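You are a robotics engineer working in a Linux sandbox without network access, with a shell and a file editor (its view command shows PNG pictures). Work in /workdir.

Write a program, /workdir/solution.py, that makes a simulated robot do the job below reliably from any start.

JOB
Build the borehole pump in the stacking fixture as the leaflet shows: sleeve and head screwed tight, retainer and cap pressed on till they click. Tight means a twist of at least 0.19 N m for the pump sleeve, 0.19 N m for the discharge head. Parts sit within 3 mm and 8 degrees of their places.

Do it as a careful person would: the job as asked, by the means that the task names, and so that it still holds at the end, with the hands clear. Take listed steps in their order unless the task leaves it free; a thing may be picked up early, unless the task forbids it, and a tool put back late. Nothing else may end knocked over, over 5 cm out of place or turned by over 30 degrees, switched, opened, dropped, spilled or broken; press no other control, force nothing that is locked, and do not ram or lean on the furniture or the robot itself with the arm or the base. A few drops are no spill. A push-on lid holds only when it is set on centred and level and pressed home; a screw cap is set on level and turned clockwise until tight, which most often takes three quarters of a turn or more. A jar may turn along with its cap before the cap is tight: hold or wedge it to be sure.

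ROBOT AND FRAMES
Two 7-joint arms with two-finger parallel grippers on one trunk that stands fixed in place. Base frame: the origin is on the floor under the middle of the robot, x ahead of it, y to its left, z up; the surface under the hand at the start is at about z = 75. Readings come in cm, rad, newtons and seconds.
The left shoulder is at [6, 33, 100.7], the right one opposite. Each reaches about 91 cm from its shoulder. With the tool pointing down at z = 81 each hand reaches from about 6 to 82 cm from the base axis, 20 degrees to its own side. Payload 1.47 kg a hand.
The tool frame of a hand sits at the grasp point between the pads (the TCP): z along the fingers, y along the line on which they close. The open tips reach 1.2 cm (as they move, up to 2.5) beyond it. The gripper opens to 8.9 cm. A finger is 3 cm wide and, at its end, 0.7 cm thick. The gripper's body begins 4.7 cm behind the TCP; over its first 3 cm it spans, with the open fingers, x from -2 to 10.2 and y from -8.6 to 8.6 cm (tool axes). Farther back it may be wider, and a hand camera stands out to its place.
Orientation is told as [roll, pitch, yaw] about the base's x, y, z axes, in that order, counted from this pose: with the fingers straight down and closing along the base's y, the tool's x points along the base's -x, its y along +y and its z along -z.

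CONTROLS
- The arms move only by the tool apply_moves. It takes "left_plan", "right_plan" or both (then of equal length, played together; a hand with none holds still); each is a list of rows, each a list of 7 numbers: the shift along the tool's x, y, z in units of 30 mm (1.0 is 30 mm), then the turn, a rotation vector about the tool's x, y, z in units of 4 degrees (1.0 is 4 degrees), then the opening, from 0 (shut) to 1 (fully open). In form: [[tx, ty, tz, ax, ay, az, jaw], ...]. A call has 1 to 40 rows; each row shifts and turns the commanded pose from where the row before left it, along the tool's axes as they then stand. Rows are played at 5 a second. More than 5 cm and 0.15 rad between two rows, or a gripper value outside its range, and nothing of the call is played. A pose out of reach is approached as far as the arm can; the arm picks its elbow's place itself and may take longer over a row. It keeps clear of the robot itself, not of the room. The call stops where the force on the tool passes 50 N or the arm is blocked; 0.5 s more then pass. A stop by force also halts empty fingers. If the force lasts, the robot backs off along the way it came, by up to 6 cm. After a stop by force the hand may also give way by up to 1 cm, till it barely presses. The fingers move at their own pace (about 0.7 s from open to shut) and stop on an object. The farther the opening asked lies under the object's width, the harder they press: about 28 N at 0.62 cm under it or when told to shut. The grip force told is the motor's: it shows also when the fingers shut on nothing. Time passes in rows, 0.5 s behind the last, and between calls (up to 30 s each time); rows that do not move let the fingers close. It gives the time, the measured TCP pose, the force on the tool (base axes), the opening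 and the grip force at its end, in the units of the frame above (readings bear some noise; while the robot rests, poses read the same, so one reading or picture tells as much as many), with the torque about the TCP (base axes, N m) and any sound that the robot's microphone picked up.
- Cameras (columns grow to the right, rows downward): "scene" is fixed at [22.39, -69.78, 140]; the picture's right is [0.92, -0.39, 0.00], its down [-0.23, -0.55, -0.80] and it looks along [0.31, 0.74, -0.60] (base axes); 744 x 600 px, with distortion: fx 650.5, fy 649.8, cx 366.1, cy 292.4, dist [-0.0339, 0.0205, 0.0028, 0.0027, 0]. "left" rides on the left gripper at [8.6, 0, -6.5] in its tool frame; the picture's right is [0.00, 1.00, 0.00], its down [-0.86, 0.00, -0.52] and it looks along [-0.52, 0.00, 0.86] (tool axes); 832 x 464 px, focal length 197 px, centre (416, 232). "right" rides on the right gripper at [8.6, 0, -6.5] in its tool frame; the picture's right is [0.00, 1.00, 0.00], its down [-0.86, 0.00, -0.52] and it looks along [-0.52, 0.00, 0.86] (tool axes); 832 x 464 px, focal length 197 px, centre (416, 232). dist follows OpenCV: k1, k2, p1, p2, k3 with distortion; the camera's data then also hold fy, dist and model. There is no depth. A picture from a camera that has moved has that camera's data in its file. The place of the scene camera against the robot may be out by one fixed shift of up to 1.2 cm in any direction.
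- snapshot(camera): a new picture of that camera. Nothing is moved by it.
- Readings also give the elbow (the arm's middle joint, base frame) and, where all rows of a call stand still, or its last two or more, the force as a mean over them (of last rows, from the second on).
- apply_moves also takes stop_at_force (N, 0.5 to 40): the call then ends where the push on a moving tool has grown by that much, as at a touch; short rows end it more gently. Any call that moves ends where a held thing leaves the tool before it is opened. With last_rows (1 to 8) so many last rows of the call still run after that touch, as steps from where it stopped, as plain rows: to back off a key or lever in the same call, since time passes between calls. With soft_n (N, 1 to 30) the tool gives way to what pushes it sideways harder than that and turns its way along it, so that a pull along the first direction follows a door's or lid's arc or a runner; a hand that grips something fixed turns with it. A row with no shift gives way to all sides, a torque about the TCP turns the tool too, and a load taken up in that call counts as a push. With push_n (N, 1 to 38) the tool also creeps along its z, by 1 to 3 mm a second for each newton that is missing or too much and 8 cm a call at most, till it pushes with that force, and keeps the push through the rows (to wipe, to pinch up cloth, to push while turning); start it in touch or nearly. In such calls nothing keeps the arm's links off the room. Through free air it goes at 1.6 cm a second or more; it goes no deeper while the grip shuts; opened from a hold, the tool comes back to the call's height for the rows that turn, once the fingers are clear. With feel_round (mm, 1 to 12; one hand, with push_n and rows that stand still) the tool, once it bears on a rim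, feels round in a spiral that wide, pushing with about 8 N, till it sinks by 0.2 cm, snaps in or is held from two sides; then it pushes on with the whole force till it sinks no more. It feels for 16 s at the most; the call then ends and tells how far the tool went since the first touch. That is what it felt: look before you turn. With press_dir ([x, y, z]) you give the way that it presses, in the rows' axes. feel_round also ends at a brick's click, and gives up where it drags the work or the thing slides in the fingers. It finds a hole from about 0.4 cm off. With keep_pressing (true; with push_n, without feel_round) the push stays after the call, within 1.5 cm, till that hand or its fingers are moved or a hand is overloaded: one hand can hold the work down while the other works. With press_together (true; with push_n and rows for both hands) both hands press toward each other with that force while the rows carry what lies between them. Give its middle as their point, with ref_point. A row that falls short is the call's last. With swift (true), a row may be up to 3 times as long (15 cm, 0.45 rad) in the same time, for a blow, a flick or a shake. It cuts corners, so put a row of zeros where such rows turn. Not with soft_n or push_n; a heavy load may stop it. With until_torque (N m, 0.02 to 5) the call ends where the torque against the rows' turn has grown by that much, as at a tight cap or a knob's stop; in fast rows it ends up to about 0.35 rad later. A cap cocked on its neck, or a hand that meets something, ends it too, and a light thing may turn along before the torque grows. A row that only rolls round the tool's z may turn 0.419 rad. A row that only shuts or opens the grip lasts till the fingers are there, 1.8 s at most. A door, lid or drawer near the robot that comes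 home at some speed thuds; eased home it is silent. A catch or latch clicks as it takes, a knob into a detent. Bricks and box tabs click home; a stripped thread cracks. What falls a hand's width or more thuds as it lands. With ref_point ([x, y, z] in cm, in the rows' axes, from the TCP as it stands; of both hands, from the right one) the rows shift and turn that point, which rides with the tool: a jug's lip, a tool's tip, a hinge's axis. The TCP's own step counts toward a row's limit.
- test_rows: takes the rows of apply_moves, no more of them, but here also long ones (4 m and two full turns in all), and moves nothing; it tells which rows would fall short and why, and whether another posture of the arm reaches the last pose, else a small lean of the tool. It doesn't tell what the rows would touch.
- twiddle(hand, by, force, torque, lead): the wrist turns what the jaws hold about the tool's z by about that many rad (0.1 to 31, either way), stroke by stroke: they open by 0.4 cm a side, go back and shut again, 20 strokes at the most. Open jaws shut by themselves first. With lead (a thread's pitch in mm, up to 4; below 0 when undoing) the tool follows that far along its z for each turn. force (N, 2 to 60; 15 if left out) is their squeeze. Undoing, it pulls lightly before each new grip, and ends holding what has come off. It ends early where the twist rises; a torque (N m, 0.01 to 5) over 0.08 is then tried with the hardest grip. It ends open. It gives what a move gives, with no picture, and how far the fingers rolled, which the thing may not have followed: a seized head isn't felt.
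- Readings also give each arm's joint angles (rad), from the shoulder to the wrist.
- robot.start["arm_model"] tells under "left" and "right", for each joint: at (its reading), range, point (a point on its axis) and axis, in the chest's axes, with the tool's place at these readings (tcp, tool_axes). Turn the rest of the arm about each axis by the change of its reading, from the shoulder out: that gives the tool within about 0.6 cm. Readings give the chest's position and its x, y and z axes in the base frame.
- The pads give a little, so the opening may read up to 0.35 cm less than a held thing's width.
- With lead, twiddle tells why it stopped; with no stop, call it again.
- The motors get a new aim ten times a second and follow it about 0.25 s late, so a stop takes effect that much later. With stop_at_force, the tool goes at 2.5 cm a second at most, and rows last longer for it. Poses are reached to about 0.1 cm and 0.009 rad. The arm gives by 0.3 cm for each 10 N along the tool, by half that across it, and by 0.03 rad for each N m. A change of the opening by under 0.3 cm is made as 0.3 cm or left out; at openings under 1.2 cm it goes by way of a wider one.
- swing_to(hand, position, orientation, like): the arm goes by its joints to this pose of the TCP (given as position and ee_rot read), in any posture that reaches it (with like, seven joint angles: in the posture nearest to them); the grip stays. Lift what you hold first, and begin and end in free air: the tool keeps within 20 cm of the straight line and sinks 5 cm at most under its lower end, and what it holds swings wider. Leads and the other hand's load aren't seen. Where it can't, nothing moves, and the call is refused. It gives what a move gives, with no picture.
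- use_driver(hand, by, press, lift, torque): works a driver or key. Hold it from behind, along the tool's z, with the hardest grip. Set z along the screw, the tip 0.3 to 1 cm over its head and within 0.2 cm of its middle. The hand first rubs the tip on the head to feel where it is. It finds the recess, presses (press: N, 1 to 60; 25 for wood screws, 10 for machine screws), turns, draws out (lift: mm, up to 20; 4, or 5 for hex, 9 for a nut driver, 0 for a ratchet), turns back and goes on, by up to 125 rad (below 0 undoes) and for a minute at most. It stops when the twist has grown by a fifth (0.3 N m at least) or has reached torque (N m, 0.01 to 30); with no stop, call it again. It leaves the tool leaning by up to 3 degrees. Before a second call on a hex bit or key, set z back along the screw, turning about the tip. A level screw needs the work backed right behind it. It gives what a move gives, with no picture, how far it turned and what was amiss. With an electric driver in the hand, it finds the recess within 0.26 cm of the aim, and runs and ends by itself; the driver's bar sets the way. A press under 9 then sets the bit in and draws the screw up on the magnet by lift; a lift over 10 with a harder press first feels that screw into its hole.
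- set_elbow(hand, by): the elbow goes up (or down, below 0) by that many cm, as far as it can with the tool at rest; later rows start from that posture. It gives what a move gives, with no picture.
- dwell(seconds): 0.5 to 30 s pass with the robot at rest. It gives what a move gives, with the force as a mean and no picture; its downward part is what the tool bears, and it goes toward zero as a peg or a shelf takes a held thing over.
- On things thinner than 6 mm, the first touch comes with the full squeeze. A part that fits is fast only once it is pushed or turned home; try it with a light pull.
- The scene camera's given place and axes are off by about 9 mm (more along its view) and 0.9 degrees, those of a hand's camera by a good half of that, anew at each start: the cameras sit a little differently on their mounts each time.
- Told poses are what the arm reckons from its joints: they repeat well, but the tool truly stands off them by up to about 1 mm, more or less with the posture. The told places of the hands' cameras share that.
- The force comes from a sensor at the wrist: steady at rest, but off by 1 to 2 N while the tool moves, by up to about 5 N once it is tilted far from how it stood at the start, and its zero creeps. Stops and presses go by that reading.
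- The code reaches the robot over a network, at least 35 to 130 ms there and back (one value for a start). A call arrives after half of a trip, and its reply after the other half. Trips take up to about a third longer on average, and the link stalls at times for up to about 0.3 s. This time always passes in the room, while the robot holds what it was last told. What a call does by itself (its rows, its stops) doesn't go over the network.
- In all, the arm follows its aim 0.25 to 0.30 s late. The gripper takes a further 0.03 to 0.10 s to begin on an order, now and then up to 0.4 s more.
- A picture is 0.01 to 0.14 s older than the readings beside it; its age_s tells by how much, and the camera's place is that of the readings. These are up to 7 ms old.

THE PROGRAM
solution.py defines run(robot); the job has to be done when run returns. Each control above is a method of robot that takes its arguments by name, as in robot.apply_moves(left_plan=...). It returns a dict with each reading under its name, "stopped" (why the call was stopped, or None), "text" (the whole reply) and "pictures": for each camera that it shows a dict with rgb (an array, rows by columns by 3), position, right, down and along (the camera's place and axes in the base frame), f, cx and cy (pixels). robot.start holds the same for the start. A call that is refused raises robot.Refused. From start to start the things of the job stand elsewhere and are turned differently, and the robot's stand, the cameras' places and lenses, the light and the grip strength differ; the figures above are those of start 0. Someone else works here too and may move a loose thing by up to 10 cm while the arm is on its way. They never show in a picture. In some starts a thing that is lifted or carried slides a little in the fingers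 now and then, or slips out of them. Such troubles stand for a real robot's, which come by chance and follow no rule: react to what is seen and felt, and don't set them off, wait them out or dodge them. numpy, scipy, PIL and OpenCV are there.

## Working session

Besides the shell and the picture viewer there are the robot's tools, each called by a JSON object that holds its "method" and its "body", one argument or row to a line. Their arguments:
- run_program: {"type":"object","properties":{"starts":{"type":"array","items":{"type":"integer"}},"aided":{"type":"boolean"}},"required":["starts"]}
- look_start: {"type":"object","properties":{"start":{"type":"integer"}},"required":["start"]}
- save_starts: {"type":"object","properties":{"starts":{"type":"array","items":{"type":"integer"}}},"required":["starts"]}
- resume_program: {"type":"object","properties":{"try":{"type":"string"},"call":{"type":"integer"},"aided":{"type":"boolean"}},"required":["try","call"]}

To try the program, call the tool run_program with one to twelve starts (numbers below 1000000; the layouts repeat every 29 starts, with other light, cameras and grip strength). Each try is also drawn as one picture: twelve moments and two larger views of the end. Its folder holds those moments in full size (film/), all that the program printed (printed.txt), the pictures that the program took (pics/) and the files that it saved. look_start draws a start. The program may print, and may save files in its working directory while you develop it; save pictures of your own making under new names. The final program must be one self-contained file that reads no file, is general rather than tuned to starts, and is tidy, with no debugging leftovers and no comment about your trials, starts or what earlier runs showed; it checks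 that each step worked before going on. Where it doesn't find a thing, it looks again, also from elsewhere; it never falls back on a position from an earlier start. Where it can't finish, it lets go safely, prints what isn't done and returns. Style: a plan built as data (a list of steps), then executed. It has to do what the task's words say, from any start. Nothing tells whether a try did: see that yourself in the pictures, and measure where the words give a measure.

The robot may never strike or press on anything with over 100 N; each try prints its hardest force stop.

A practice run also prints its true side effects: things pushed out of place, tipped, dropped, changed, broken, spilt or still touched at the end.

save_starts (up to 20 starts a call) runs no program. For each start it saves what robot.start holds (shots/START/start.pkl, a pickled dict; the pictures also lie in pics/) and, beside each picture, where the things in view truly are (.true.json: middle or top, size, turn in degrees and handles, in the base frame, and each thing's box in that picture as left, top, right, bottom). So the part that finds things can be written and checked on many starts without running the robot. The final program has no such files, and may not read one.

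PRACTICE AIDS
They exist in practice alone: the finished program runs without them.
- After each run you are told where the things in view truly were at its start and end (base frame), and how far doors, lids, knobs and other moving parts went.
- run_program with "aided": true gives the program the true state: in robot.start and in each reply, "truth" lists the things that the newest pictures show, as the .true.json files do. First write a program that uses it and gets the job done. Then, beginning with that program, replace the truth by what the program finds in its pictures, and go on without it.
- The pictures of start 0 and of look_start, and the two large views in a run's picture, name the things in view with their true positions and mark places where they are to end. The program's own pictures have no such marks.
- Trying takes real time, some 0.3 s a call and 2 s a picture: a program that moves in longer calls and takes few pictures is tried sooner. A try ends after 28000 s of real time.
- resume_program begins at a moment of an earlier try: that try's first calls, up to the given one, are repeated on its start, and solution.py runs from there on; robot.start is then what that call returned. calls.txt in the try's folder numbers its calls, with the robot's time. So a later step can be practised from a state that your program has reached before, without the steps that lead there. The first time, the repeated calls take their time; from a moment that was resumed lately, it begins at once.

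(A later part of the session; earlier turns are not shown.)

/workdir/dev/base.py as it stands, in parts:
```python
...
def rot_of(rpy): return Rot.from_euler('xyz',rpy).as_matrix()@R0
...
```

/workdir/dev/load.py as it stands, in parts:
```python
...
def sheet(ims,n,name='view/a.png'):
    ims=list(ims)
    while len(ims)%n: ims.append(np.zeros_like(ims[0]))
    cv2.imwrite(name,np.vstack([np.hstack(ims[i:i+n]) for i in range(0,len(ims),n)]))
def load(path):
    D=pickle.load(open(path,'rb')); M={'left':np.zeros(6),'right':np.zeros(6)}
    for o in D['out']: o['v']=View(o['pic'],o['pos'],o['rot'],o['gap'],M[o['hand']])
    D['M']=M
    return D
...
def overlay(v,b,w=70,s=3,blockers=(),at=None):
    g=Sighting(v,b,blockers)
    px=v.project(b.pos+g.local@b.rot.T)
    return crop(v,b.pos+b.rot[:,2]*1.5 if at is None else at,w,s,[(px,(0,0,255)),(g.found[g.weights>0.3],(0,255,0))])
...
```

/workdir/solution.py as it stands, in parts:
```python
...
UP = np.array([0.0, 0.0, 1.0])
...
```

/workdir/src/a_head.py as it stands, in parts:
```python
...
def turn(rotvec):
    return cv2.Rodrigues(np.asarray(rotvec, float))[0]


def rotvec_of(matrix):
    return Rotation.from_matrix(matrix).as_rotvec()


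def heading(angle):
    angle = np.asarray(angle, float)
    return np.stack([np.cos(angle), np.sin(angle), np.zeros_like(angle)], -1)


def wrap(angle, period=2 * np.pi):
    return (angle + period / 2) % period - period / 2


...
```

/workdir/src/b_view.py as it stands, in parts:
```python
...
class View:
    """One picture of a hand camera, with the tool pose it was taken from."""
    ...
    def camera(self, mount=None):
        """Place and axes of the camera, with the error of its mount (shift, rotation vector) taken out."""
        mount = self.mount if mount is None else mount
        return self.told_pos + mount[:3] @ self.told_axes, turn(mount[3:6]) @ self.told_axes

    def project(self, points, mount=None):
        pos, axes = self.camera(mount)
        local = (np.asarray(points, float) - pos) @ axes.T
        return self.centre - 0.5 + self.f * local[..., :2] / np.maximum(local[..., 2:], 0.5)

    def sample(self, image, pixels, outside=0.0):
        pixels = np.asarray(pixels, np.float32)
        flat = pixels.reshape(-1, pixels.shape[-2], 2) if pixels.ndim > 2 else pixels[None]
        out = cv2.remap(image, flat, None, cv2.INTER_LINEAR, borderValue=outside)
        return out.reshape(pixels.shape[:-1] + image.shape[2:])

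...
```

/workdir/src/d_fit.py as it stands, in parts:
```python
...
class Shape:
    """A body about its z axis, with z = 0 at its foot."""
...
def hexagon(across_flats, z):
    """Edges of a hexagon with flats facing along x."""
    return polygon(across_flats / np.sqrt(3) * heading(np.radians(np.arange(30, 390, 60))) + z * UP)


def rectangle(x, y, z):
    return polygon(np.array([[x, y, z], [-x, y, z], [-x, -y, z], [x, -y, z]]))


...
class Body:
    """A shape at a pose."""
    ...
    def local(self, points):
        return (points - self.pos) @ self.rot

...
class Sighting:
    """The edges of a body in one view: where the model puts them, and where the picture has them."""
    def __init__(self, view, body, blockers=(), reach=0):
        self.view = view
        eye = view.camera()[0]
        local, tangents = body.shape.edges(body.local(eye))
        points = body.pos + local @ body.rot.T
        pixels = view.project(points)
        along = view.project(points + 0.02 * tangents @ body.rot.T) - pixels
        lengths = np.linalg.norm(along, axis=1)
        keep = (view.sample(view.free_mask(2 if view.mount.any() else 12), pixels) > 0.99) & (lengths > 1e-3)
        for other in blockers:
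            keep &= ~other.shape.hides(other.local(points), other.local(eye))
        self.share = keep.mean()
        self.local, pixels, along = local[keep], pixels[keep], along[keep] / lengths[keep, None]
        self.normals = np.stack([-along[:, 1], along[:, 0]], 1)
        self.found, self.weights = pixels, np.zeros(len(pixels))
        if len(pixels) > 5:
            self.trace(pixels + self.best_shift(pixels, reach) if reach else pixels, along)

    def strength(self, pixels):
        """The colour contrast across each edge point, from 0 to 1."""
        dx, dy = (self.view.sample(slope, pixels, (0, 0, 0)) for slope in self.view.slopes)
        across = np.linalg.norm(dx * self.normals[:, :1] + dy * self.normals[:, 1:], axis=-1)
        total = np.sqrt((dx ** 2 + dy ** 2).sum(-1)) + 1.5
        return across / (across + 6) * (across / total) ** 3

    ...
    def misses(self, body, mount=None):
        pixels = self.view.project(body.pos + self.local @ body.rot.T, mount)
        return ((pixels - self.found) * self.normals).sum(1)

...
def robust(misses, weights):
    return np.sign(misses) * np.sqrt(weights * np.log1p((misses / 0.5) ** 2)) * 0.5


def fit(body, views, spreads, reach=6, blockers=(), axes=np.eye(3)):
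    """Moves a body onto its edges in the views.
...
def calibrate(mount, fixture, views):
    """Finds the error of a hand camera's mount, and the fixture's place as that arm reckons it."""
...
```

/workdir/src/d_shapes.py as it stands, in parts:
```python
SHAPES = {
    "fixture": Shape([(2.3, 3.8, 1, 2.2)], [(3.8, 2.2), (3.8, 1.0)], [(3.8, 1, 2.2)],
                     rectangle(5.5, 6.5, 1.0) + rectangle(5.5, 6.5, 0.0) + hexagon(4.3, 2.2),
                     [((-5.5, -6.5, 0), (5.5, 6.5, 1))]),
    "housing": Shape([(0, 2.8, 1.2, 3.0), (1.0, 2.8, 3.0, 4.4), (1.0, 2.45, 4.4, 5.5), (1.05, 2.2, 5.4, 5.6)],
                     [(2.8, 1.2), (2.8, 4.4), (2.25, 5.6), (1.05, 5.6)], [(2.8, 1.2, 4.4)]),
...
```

View /workdir/view/a.png

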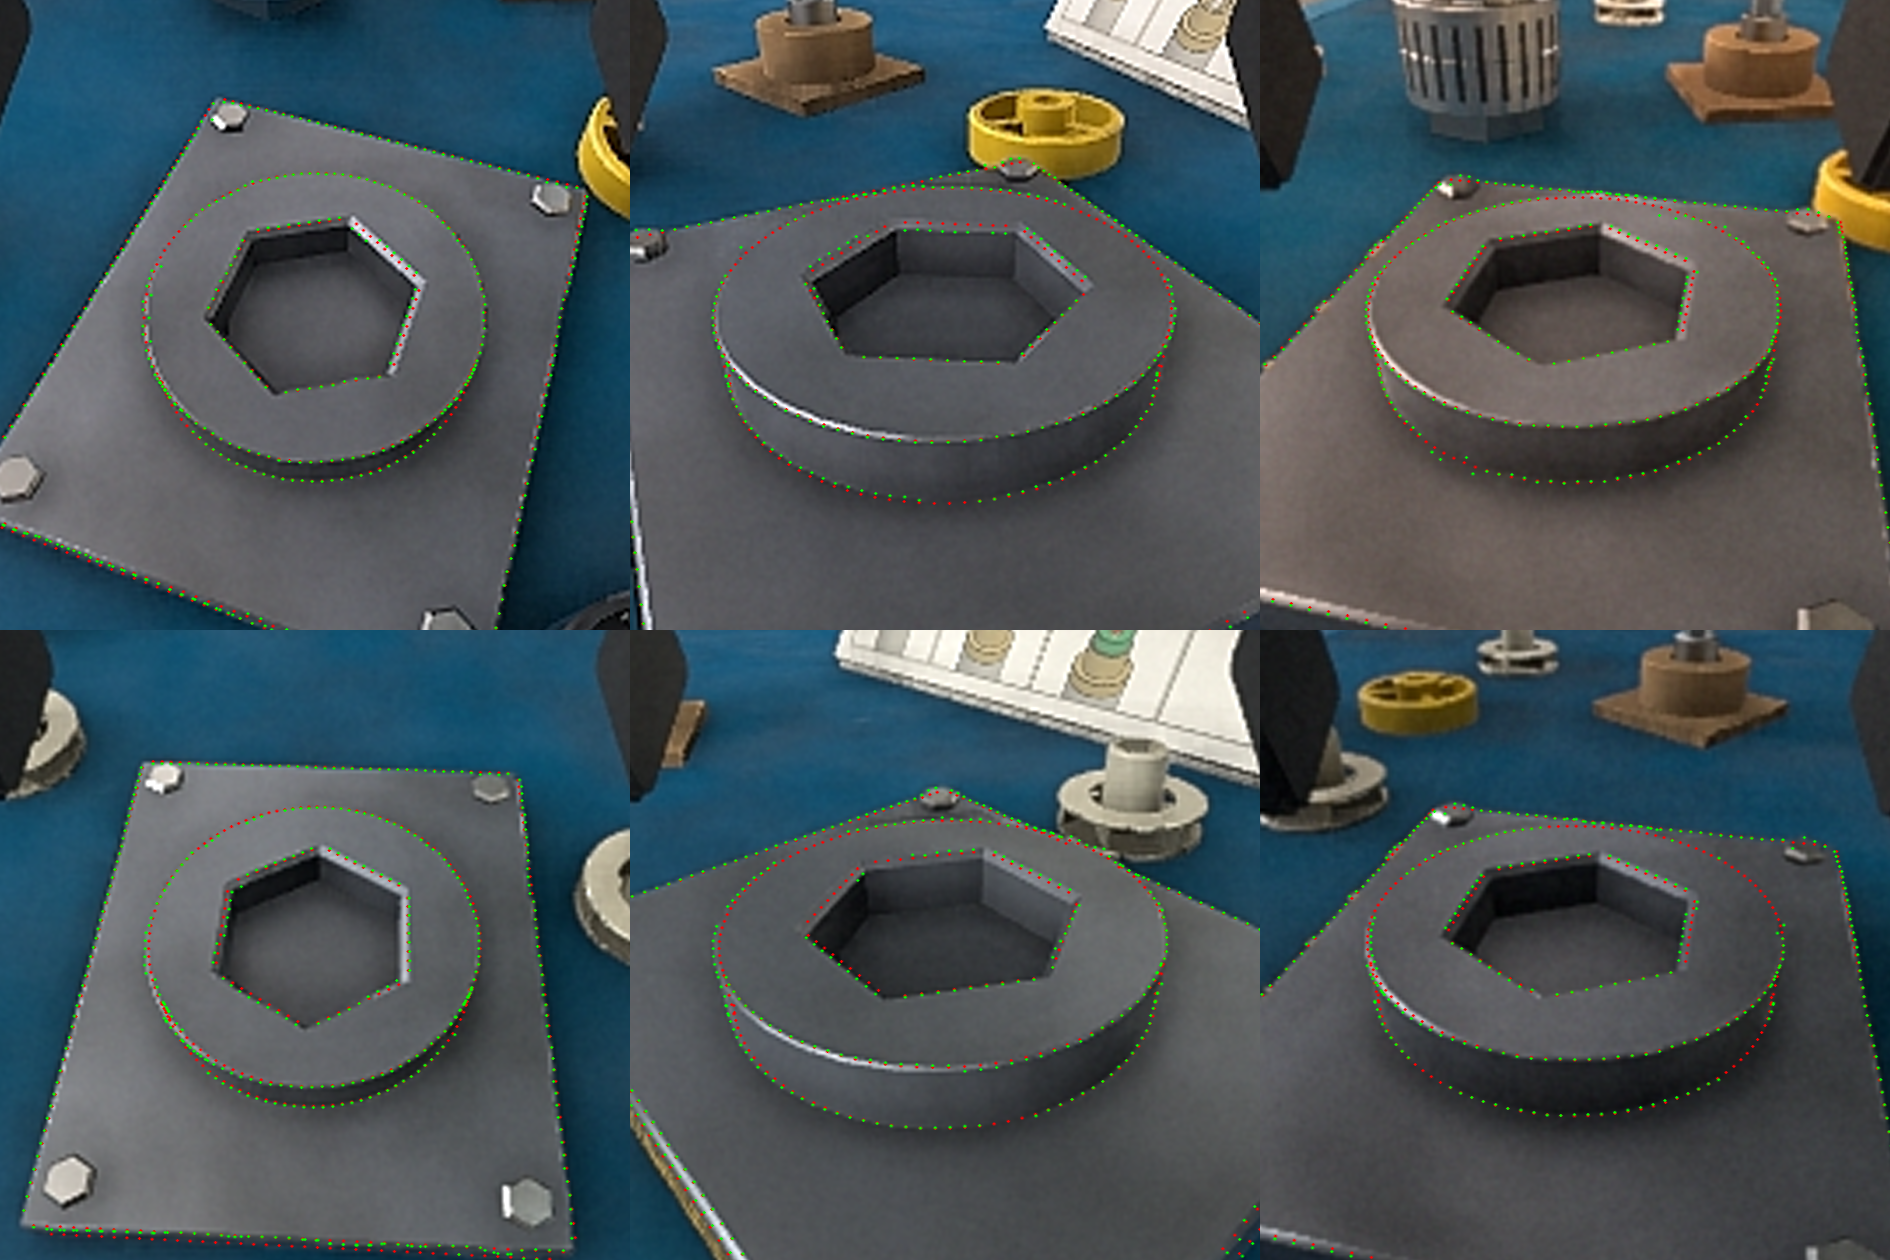

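```bash
cd /workdir; python3 - <<'E'
s=open('/workdir/src/d_shapes.py').read()
s=s.replace("hexagon(4.3, 2.2)","hexagon(4.48, 2.2)").replace("Shape([(2.3, 3.8, 1, 2.2)], [(3.8, 2.2), (3.8, 1.0)], [(3.8, 1, 2.2)]","Shape([(2.6, 3.8, 1, 2.2)], [(3.78, 2.17), (3.8, 1.0)], [(3.8, 1, 2.2)]")
open('/workdir/src/d_shapes.py','w').write(s)
E
cat > dev/dims.py <<'E'
exec(open('dev/load.py').read())
import copy
Ds=[load(f'runs/007_start{s}/out.pkl') for s in (0,3)]
for D in Ds:
    D['fix']={}
    for h in ('left','right'):
        vs=[o['v'] for o in D['out'] if o['tag']=='fixture' and o['hand']==h]
        b,q=calibrate(D['M'][h],Body(SHAPES['fixture'],D['F']),vs)
        vs+=[o['v'] for o in D['out'] if o['tag']!='fixture' and o['hand']==h and (o['tag']=='survey' or np.linalg.norm(o['pos']-D['F'])<16)]
        b,q=calibrate(D['M'][h],b,vs)
        print(h,len(vs),D['M'][h],b.pos,rotvec_of(b.rot),round(q,2))
ims=[]
for kind in sys.argv[1:]:
    sh=SHAPES[kind]; obs=[]
    for D in Ds:
        for o in D['out']:
            for t in o['truth'] or []:
                if not t['name'].endswith(kind): continue
                p=np.array(t['centre'][:2]+[75.6 if kind=='shaft' else 75.]); eye=o['v'].camera()[0]; px=o['v'].project(p+UP)
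                d=np.linalg.norm(p+t['size'][2]/2*UP-eye)
                if d<21 and abs(px[0]-416)<170 and 30<px[1]<400:
                    b,q=fit(Body(sh,p),[o['v']],[.1,.1,.05,0,0,0],2)
                    if Sighting(o['v'],b).share>0.8 and q>0.45: obs.append([o['v'],b,p,d])
    for it in range(3):
        new=[]
        for ci,(r,z) in enumerate(sh.circles):
            one=copy.copy(sh); one.circles=[(r,z)]; one.walls=[]; one.lines=[]
            ss=[(Sighting(v,Body(one,b.pos)),b) for v,b,p,d in obs]
            def res(x):
                out=[x/0.3]
                for s,b in ss:
                    L=s.local*[1+x[0]/r,1+x[0]/r,1]+x[1]*UP
                    out.append(robust(((s.view.project(b.pos+L)-s.found)*s.normals).sum(1),s.weights))
                return np.concatenate(out)
            x=optimize.least_squares(res,[0,0.]).x; new.append((round(r+x[0],3),round(z+x[1],3)))
        sh.circles=new
        for o in obs: o[1],q=fit(Body(sh,o[2]),[o[0]],[.07,.07,.04,0,0,0],2)
    ws=[]
    for (r,z0,z1) in sh.walls:
        one=copy.copy(sh); one.circles=[]; one.walls=[(r,z0,z1)]; one.lines=[]; dr=[]
        for v,b,p,d in obs:
            if np.linalg.norm(b.local(v.camera()[0])[:2])<r+2: continue
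            s=Sighting(v,Body(one,b.pos))
            if len(s.local)<6: continue
            m0=s.misses(b); L=s.local*[1+.01/r,1+.01/r,1]; m1=((s.view.project(b.pos+L)-s.found)*s.normals).sum(1)
            dr+=list((-m0/(m1-m0)*.01)[s.weights>0.5])
        ws.append(round(r+np.median(dr),3) if dr else None)
    e=np.array([o[1].pos-o[2] for o in obs])
    print(kind,len(obs),[tuple(map(float,c)) for c in sh.circles],'walls',ws,'rms',e.std(0))
    obs.sort(key=lambda o:o[3]); 
    ims+=[overlay(o[0],o[1],*((48,4) if kind!='shaft' else (128,1.5)),at=o[1].pos+UP*(7 if kind=='shaft' else 2)) for o in (obs[0],obs[len(obs)//2])]
sheet(ims,5)
E
python3 dev/dims.py housing impeller diffuser bearing poppet retainer head cap shaft
```

```text
left 12 [-0.356 -0.002  0.477 -0.001  0.002  0.001] [52.961 10.016 75.   ] [ 0.     0.    -0.003] 0.0
right 11 [-0.231  0.134 -0.737 -0.     0.002  0.002] [53.001 10.113 75.   ] [ 0.     0.    -0.002] 0.59
left 11 [-0.144 -0.001  0.137 -0.002 -0.    -0.007] [43.082  0.029 75.   ] [0.    0.    0.003] 0.48
right 9 [ 0.216  0.291 -0.553  0.004 -0.002  0.014] [43.102 -0.044 75.   ] [ 0.     0.    -0.002] 0.7
housing 3 [(2.8, 1.214), (2.834, 4.51), (2.283, 5.58), (1.094, 5.601)] walls [np.float64(2.796)] rms [0.053 0.051 0.034]Traceback (most recent call last):
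  File "/workdir/dev/dims.py", line 28, in <module>
    ss=[(Sighting(v,Body(one,b.pos)),b) for v,b,p,d in obs]
         ~~~~~~~~^^^^^^^^^^^^^^^^^^^
  File "<string>", line 421, in __init__
  File "<string>", line 79, in sample
cv2.error: OpenCV(4.12.0) /io/opencv/modules/imgproc/src/imgwarp.cpp:1703: error: (-215:Assertion failed) !_map1.empty() in function 'remap'
```

View /workdir/view/a.png

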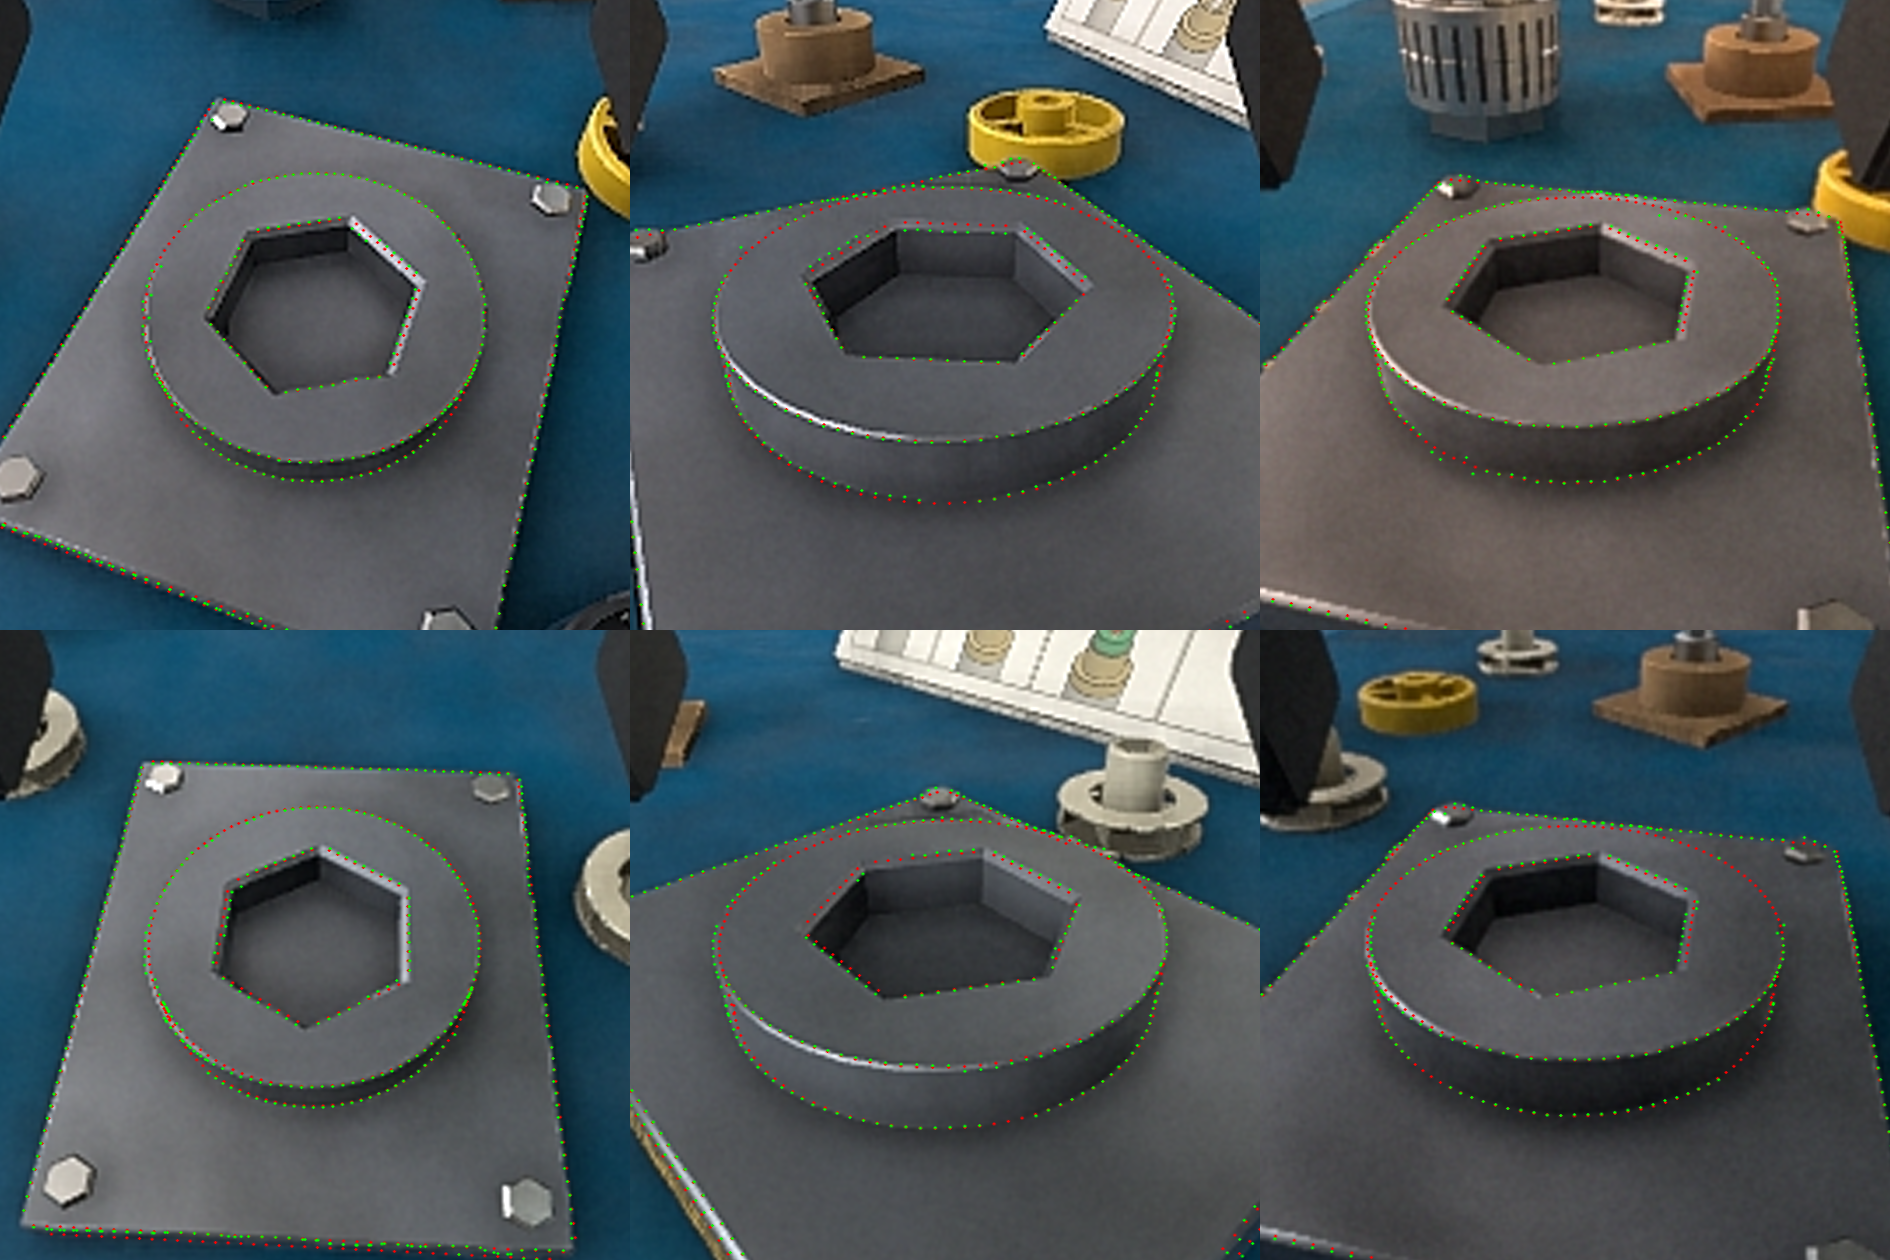

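```bash
cd /workdir; python3 - <<'E'
s=open('/workdir/src/b_view.py').read()
s=s.replace("""        pixels = np.asarray(pixels, np.float32)
""","""        pixels = np.asarray(pixels, np.float32)
        if not pixels.size:
            return np.zeros(pixels.shape[:-1] + image.shape[2:], np.float32)
""")
open('/workdir/src/b_view.py','w').write(s)
s=open('/workdir/src/d_fit.py').read()
s=s.replace("self.share = keep.mean()","self.share = keep.sum() / max(len(keep), 1)")
open('/workdir/src/d_fit.py','w').write(s)
E
sed -i 's/d<21 and/d<24 and/; s/share>0.8 and q>0.45/share>0.7 and q>0.35/; s/print(h,len(vs),D.*$/pass/' dev/dims.py
python3 dev/dims.py housing impeller diffuser bearing poppet retainer head cap shaft
```

```text
housing 8 [(2.8, 1.215), (2.819, 4.498), (2.285, 5.578), (1.08, 5.584)] walls [np.float64(2.776)] rms [0.055 0.055 0.038]
impeller 29 [(2.028, 0.106), (2.02, 0.976), (1.184, 1.025), (0.809, 2.33)] walls [np.float64(0.81)] rms [0.056 0.056 0.03 ]
diffuser 32 [(2.375, 0.045), (2.398, 2.361), (0.83, 2.008)] walls [np.float64(2.368)] rms [0.088 0.071 0.027]
bearing 13 [(2.411, 0.051), (2.413, 1.132), (2.034, 1.238), (0.913, 1.603), (0.41, 1.63)] walls [np.float64(2.412)] rms [0.018 0.059 0.028]
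poppet 12 [(1.389, 0.948), (1.402, 0.551), (1.114, 0.048), (0.462, 3.629)] walls [np.float64(0.62)] rms [0.068 0.13  0.031]
retainer 11 [(1.811, 0.638), (1.805, 1.743), (0.631, 1.819), (1.416, 0.052)] walls [np.float64(1.792)] rms [0.055 0.071 0.031]
head 7 [(2.752, 1.53), (2.807, 2.771), (2.007, 4.993), (1.434, 4.917), (2.417, 0.148)] walls [np.float64(1.991), np.float64(2.789)] rms [0.057 0.109 0.038]
cap 9 [(2.17, 0.069), (2.168, 1.268)] walls [np.float64(2.166)] rms [0.055 0.087 0.02 ]
shaft 6 [(0.924, 2.491), (0.4, 13.673)] walls [np.float64(0.577), np.float64(0.394), np.float64(0.907)] rms [0.06  0.068 0.006]
```

View /workdir/view/a.png

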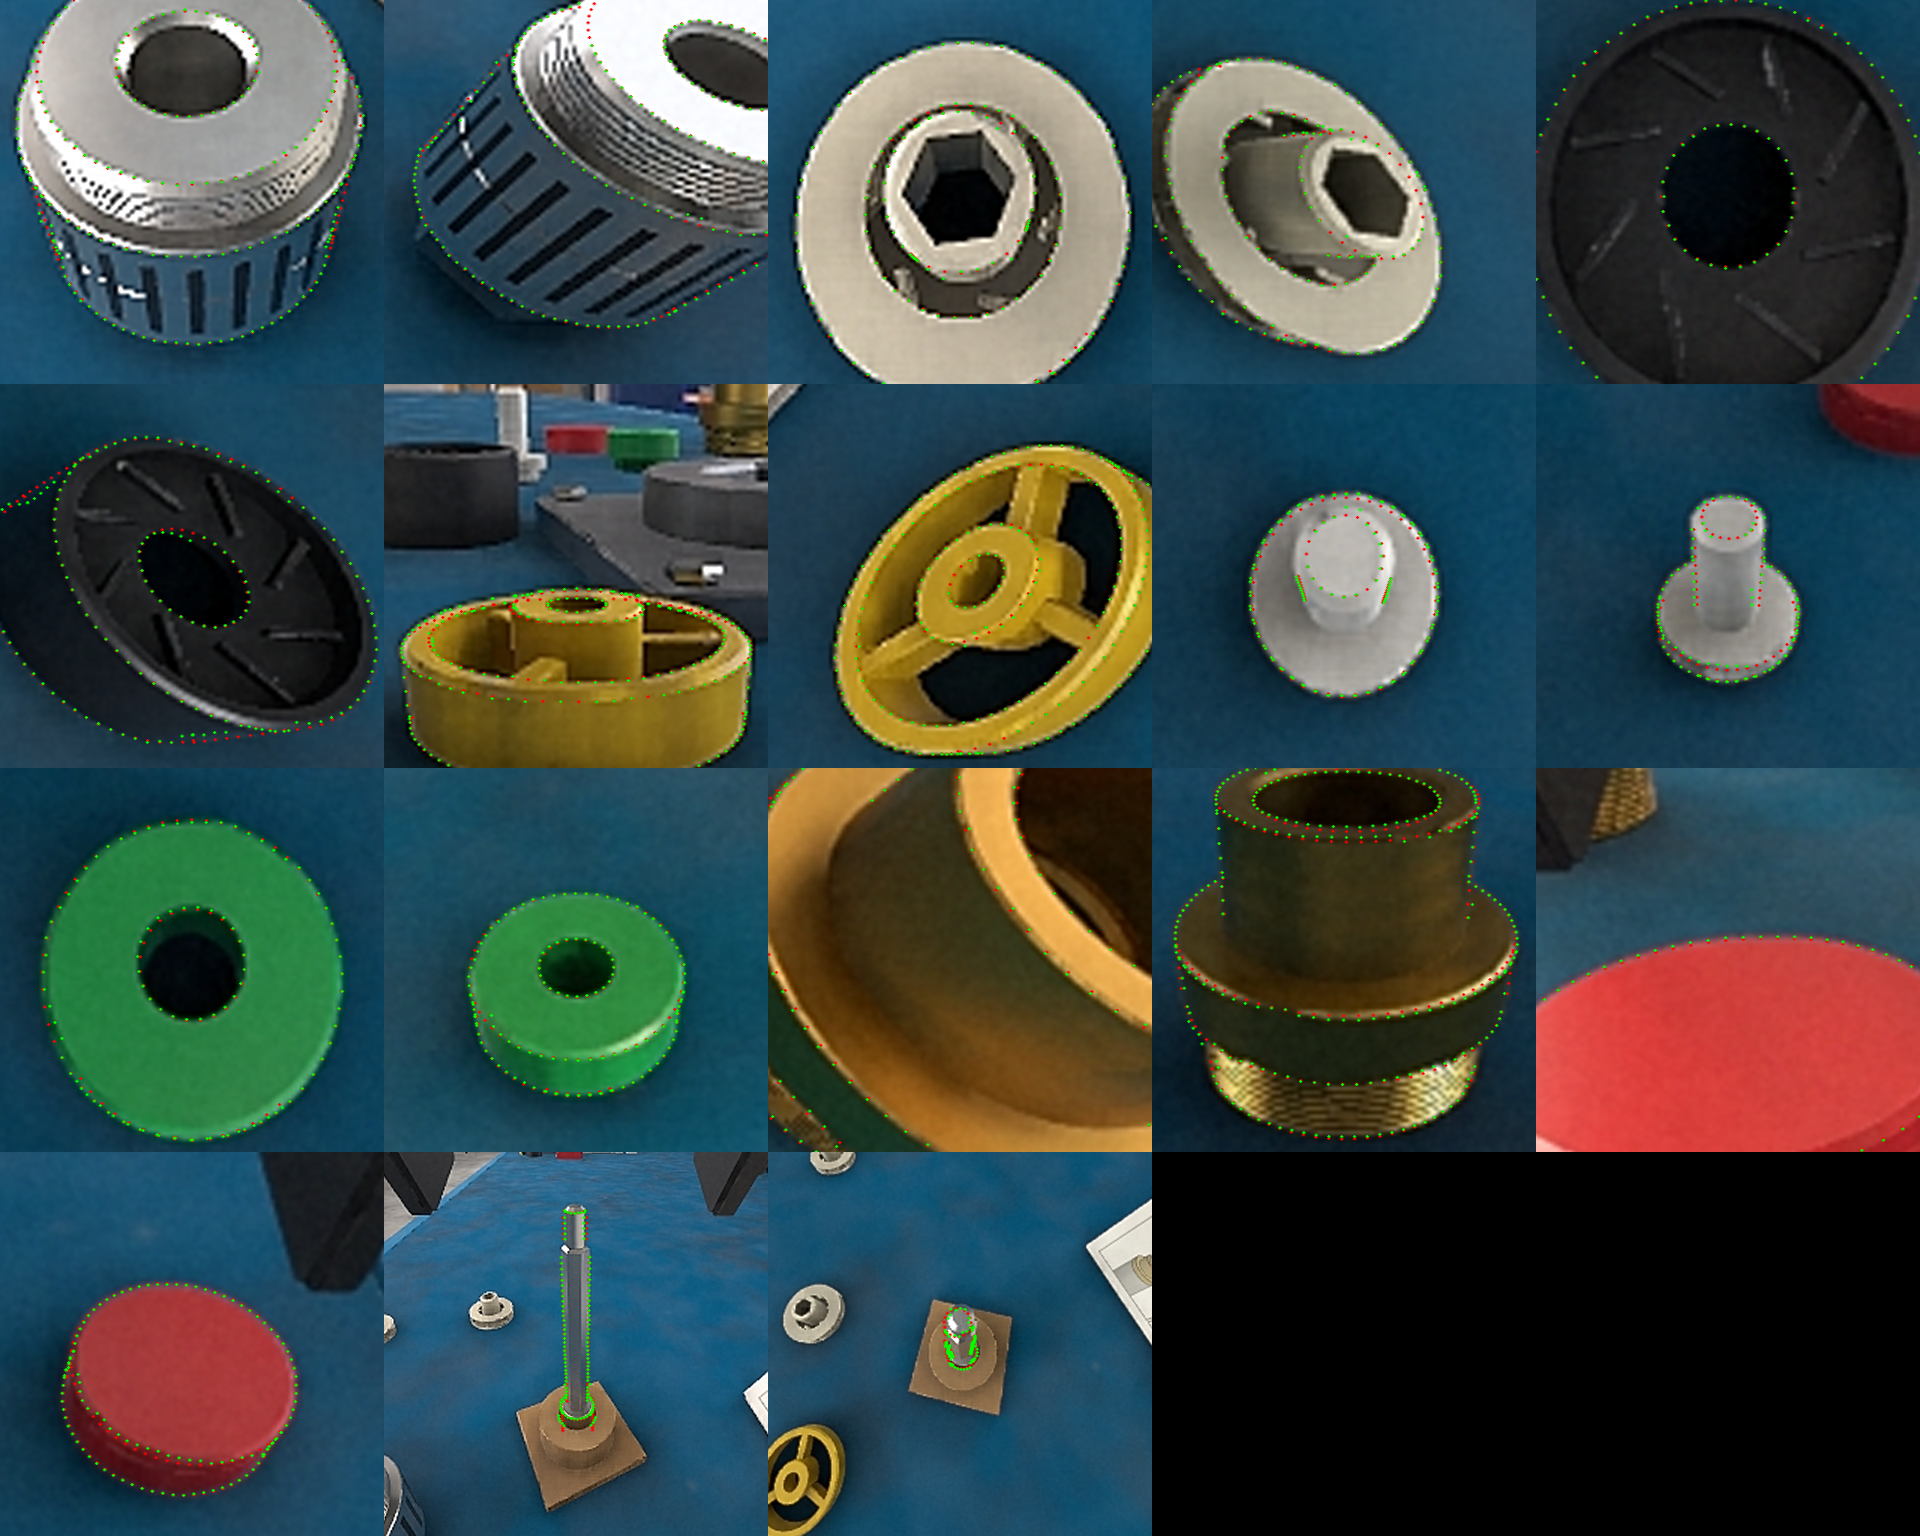

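```bash
cd /workdir
cat > src/d_shapes.py <<'E'

SHAPES = {
    "fixture": Shape([(2.6, 3.8, 1, 2.2)], [(3.78, 2.17), (3.8, 1.0)], [(3.8, 1, 2.2)],
                     rectangle(5.5, 6.5, 1.0) + rectangle(5.5, 6.5, 0.0) + hexagon(4.48, 2.2),
                     [((-5.5, -6.5, 0), (5.5, 6.5, 1))]),
    "housing": Shape([(0, 2.8, 1.2, 3.0), (1.0, 2.8, 3.0, 4.5), (1.0, 2.45, 4.4, 5.45), (1.1, 2.28, 5.3, 5.6)],
                     [(2.8, 1.21), (2.81, 4.5), (2.28, 5.59), (1.09, 5.59)], [(2.79, 1.2, 4.5)]),
    "impeller": Shape([(0, 2, 0.05, 0.2), (1.2, 2, 0.85, 1), (0.6, 0.8, 0, 2.36)],
                      [(2.02, 0.08), (2.02, 0.98), (1.19, 1.02), (0.8, 2.35)], [(0.81, 1, 2.3)]),
    "diffuser": Shape([(2.15, 2.39, 0.03, 2.38), (0.85, 2.39, 1.8, 2.0)],
                      [(2.38, 0.04), (2.39, 2.36), (0.83, 2.0)], [(2.38, 0, 2.4)]),
    "bearing": Shape([(2.05, 2.4, 0.03, 1.16), (0.43, 0.9, 0, 1.6)],
                     [(2.41, 0.05), (2.41, 1.14), (2.04, 1.22), (0.91, 1.6), (0.42, 1.61)], [(2.41, 0, 1.2)]),
    "poppet": Shape([(0, 1.1, 0.03, 0.55), (0, 1.38, 0.55, 0.95), (0, 0.6, 0.1, 3.57)],
                    [(1.39, 0.95), (1.39, 0.55), (1.11, 0.05), (0.5, 3.66)], [(0.61, 1.0, 3.5)]),
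    "retainer": Shape([(0.65, 1.4, 0.03, 0.65), (0.65, 1.8, 0.62, 1.78)],
                      [(1.81, 0.63), (1.8, 1.75), (0.63, 1.81), (1.41, 0.05)], [(1.8, 0.6, 1.75)]),
    "head": Shape([(1.5, 2.4, 0.12, 1.6), (1.0, 2.78, 1.55, 2.78), (1.45, 2.0, 2.7, 4.97)],
                  [(2.77, 1.55), (2.8, 2.77), (2.0, 4.97), (1.45, 4.96), (2.42, 0.14)],
                  [(1.99, 2.8, 4.95), (2.79, 1.6, 2.75)]),
    "cap": Shape([(0, 2.15, 0.05, 1.28)], [(2.17, 0.06), (2.16, 1.27)], [(2.17, 0.05, 1.25)]),
    "sleeve": Shape([(2.5, 2.7, 0, 13.4)], [(2.7, 0), (2.7, 13.4)], [(2.7, 0, 13.4)]),
    "shaft": Shape([(0, 0.9, 0, 2.5), (0, 0.55, 0, 12.2), (0, 0.4, 0, 13.68)], [(0.9, 2.5), (0.9, 0.05), (0.38, 13.68)],
                   [(0.58, 2.7, 12.0), (0.4, 12.3, 13.6), (0.9, 0.1, 2.4)]),
}


def bore_angle(body, views):
    """The heading of a flat of an impeller's hexagonal bore."""
    angles = np.arange(72) * np.pi / 36
    points = body.pos + (np.linspace(0.52, 0.68, 5)[:, None, None] * heading(angles) + 2.4 * UP) @ body.rot.T
    wave = sum((v.sample(v.rgb, v.project(points)).sum((0, 2)) * np.exp(6j * angles)).sum() for v in views)
    return np.angle(wave) / 6


def foot_angle(body, views):
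    """The heading of a flat of the housing's hexagonal foot, and how clearly it stands out."""
    foot = Shape(body.shape.rings + [(0, 1.95, 0, 1.2)], lines=hexagon(4.0, 0.0))
    foot.lines += [(a, a + 1.2 * UP) for a, _ in foot.lines]
    angles = np.radians(np.arange(0, 60, 1.5))
    scores = np.zeros(len(angles))
    for view in views:
        for i, angle in enumerate(angles):
            trial = Body(foot, body.pos, body.rot @ turn(angle * UP))
            sighting = Sighting(view, trial)
            scores[i] += sighting.strength(view.project(trial.pos + sighting.local @ trial.rot.T)).sum()
    scores = ndimage.gaussian_filter1d(scores, 1.0, mode="wrap")
    return angles[scores.argmax()], scores.max() / max(np.median(scores), 1e-6)

E
python3 - <<'E'
exec(open('/workdir/dev/load.py').read())
for s in (0,3):
    D=load(f'runs/007_start{s}/out.pkl')
    for h in ('left','right'):
        vs=[o['v'] for o in D['out'] if o['tag']=='survey' and o['hand']==h]
        st=pickle.load(open(f'shots/{s}/start.pkl','rb'))
        from base import rot_of
        vs.append(View(st['pictures'][h],np.array(st[h+'_position']),rot_of(st[h+'_ee_rot']),8.88,D['M'][h]))
        b,q=calibrate(D['M'][h],Body(SHAPES['fixture'],D['F']),vs); print('survey only',D['M'][h],b.pos,q)
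        vs+=[o['v'] for o in D['out'] if o['tag']=='fixture' and o['hand']==h]
        b,q=calibrate(D['M'][h],b,vs); print('all        ',D['M'][h],b.pos,q,rotvec_of(b.rot))
    for o in D['out']:
        for t in o['truth'] or []:
            k=t['name'].split()[-1]
            if k not in('housing','impeller'): continue
            p=np.array(t['centre'][:2]+[75.]); eye=o['v'].camera()[0]; px=o['v'].project(p+UP); d=np.linalg.norm(p-eye); el=np.degrees(np.arcsin((eye[2]-75)/d))
            if abs(px[0]-416)<200 and 30<px[1]<400 and d<(32 if k=='housing' else 17):
                b,q=fit(Body(SHAPES[k],p),[o['v']],[.1,.1,.05,0,0,0],2)
                if k=='housing':
                    a,c=foot_angle(b,[o['v']]); print(k,'d %.0f el %.0f q %.2f err %.1f clear %.2f'%(d,el,q,np.degrees(wrap(a-np.radians(t['yaw']),np.pi/3)),c))
                else: print(k,'d %.0f el %.0f q %.2f err %.1f'%(d,el,q,np.degrees(wrap(bore_angle(b,[o['v']])-np.radians(t['yaw']),np.pi/3))))
E
```

```text
survey only [-0.204  0.171  0.56  -0.01   0.006  0.003] [52.855  9.938 75.   ] 0.0
all         [-0.416  0.048  0.447 -0.004 -0.002  0.006] [52.962 10.019 75.   ] 0.0 [0.    0.    0.003]
survey only [-0.289  0.072 -0.525 -0.    -0.004  0.003] [52.947 10.195 75.   ] 0.7272205596665292
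all         [-0.239  0.12  -0.718  0.     0.001  0.002] [52.998 10.103 75.   ] 0.7007323697168467 [ 0.     0.    -0.002]
housing d 23 el 43 q 0.88 err 25.0 clear 2.01
housing d 28 el 33 q 0.88 err 29.5 clear 1.47
housing d 23 el 41 q 0.88 err 29.5 clear 1.65
housing d 25 el 43 q 0.78 err 8.5 clear 2.98
housing d 24 el 21 q 0.72 err 29.5 clear 1.81
housing d 26 el 67 q 0.87 err 10.0 clear 0.00
housing d 26 el 65 q 0.91 err -5.0 clear 306264.72
housing d 21 el 59 q 0.90 err 16.0 clear 1.21
impeller d 14 el 54 q 0.84 err 28.8
impeller d 12 el 83 q 0.85 err -29.5
impeller d 12 el 27 q 0.90 err -28.8
impeller d 16 el 20 q 0.90 err -26.0
housing d 17 el 60 q 0.95 err -20.0 clear 1.70
housing d 18 el 23 q 0.77 err -29.0 clear 1.68
housing d 21 el 50 q 0.94 err 1.0 clear 1.35
housing d 26 el 38 q 0.89 err 29.5 clear 1.78
housing d 28 el 35 q 0.91 err -29.0 clear 1.17
housing d 27 el 20 q 0.84 err 29.5 clear 1.52
housing d 24 el 49 q 0.92 err -6.5 clear 1.26
survey only [ 0.008  0.197  0.302 -0.006  0.005 -0.008] [43.158  0.044 75.   ] 0.8013008395191349
all         [-0.117  0.004  0.155 -0.002  0.001 -0.008] [43.082  0.038 75.   ] 0.6146612542266687 [0.    0.    0.002]
survey only [ 0.082  0.438 -0.406  0.    -0.006  0.015] [43.12  -0.064 75.   ] 0.8377724562779327
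all         [ 0.19   0.285 -0.551  0.004 -0.004  0.015] [43.103 -0.045 75.   ] 0.7043978399655155 [0. 0. 0.]
impeller d 16 el 83 q 0.98 err 29.4
impeller d 13 el 41 q 0.90 err 29.1
impeller d 15 el 54 q 0.83 err 26.1
impeller d 13 el 27 q 0.93 err 26.7
housing d 14 el 51 q 0.82 err -29.0 clear 1.51
impeller d 12 el 64 q 0.93 err -28.4
impeller d 8 el 36 q 0.84 err -28.9
housing d 18 el 24 q 0.82 err -29.0 clear 2.12
impeller d 17 el 78 q 0.86 err -29.3
```

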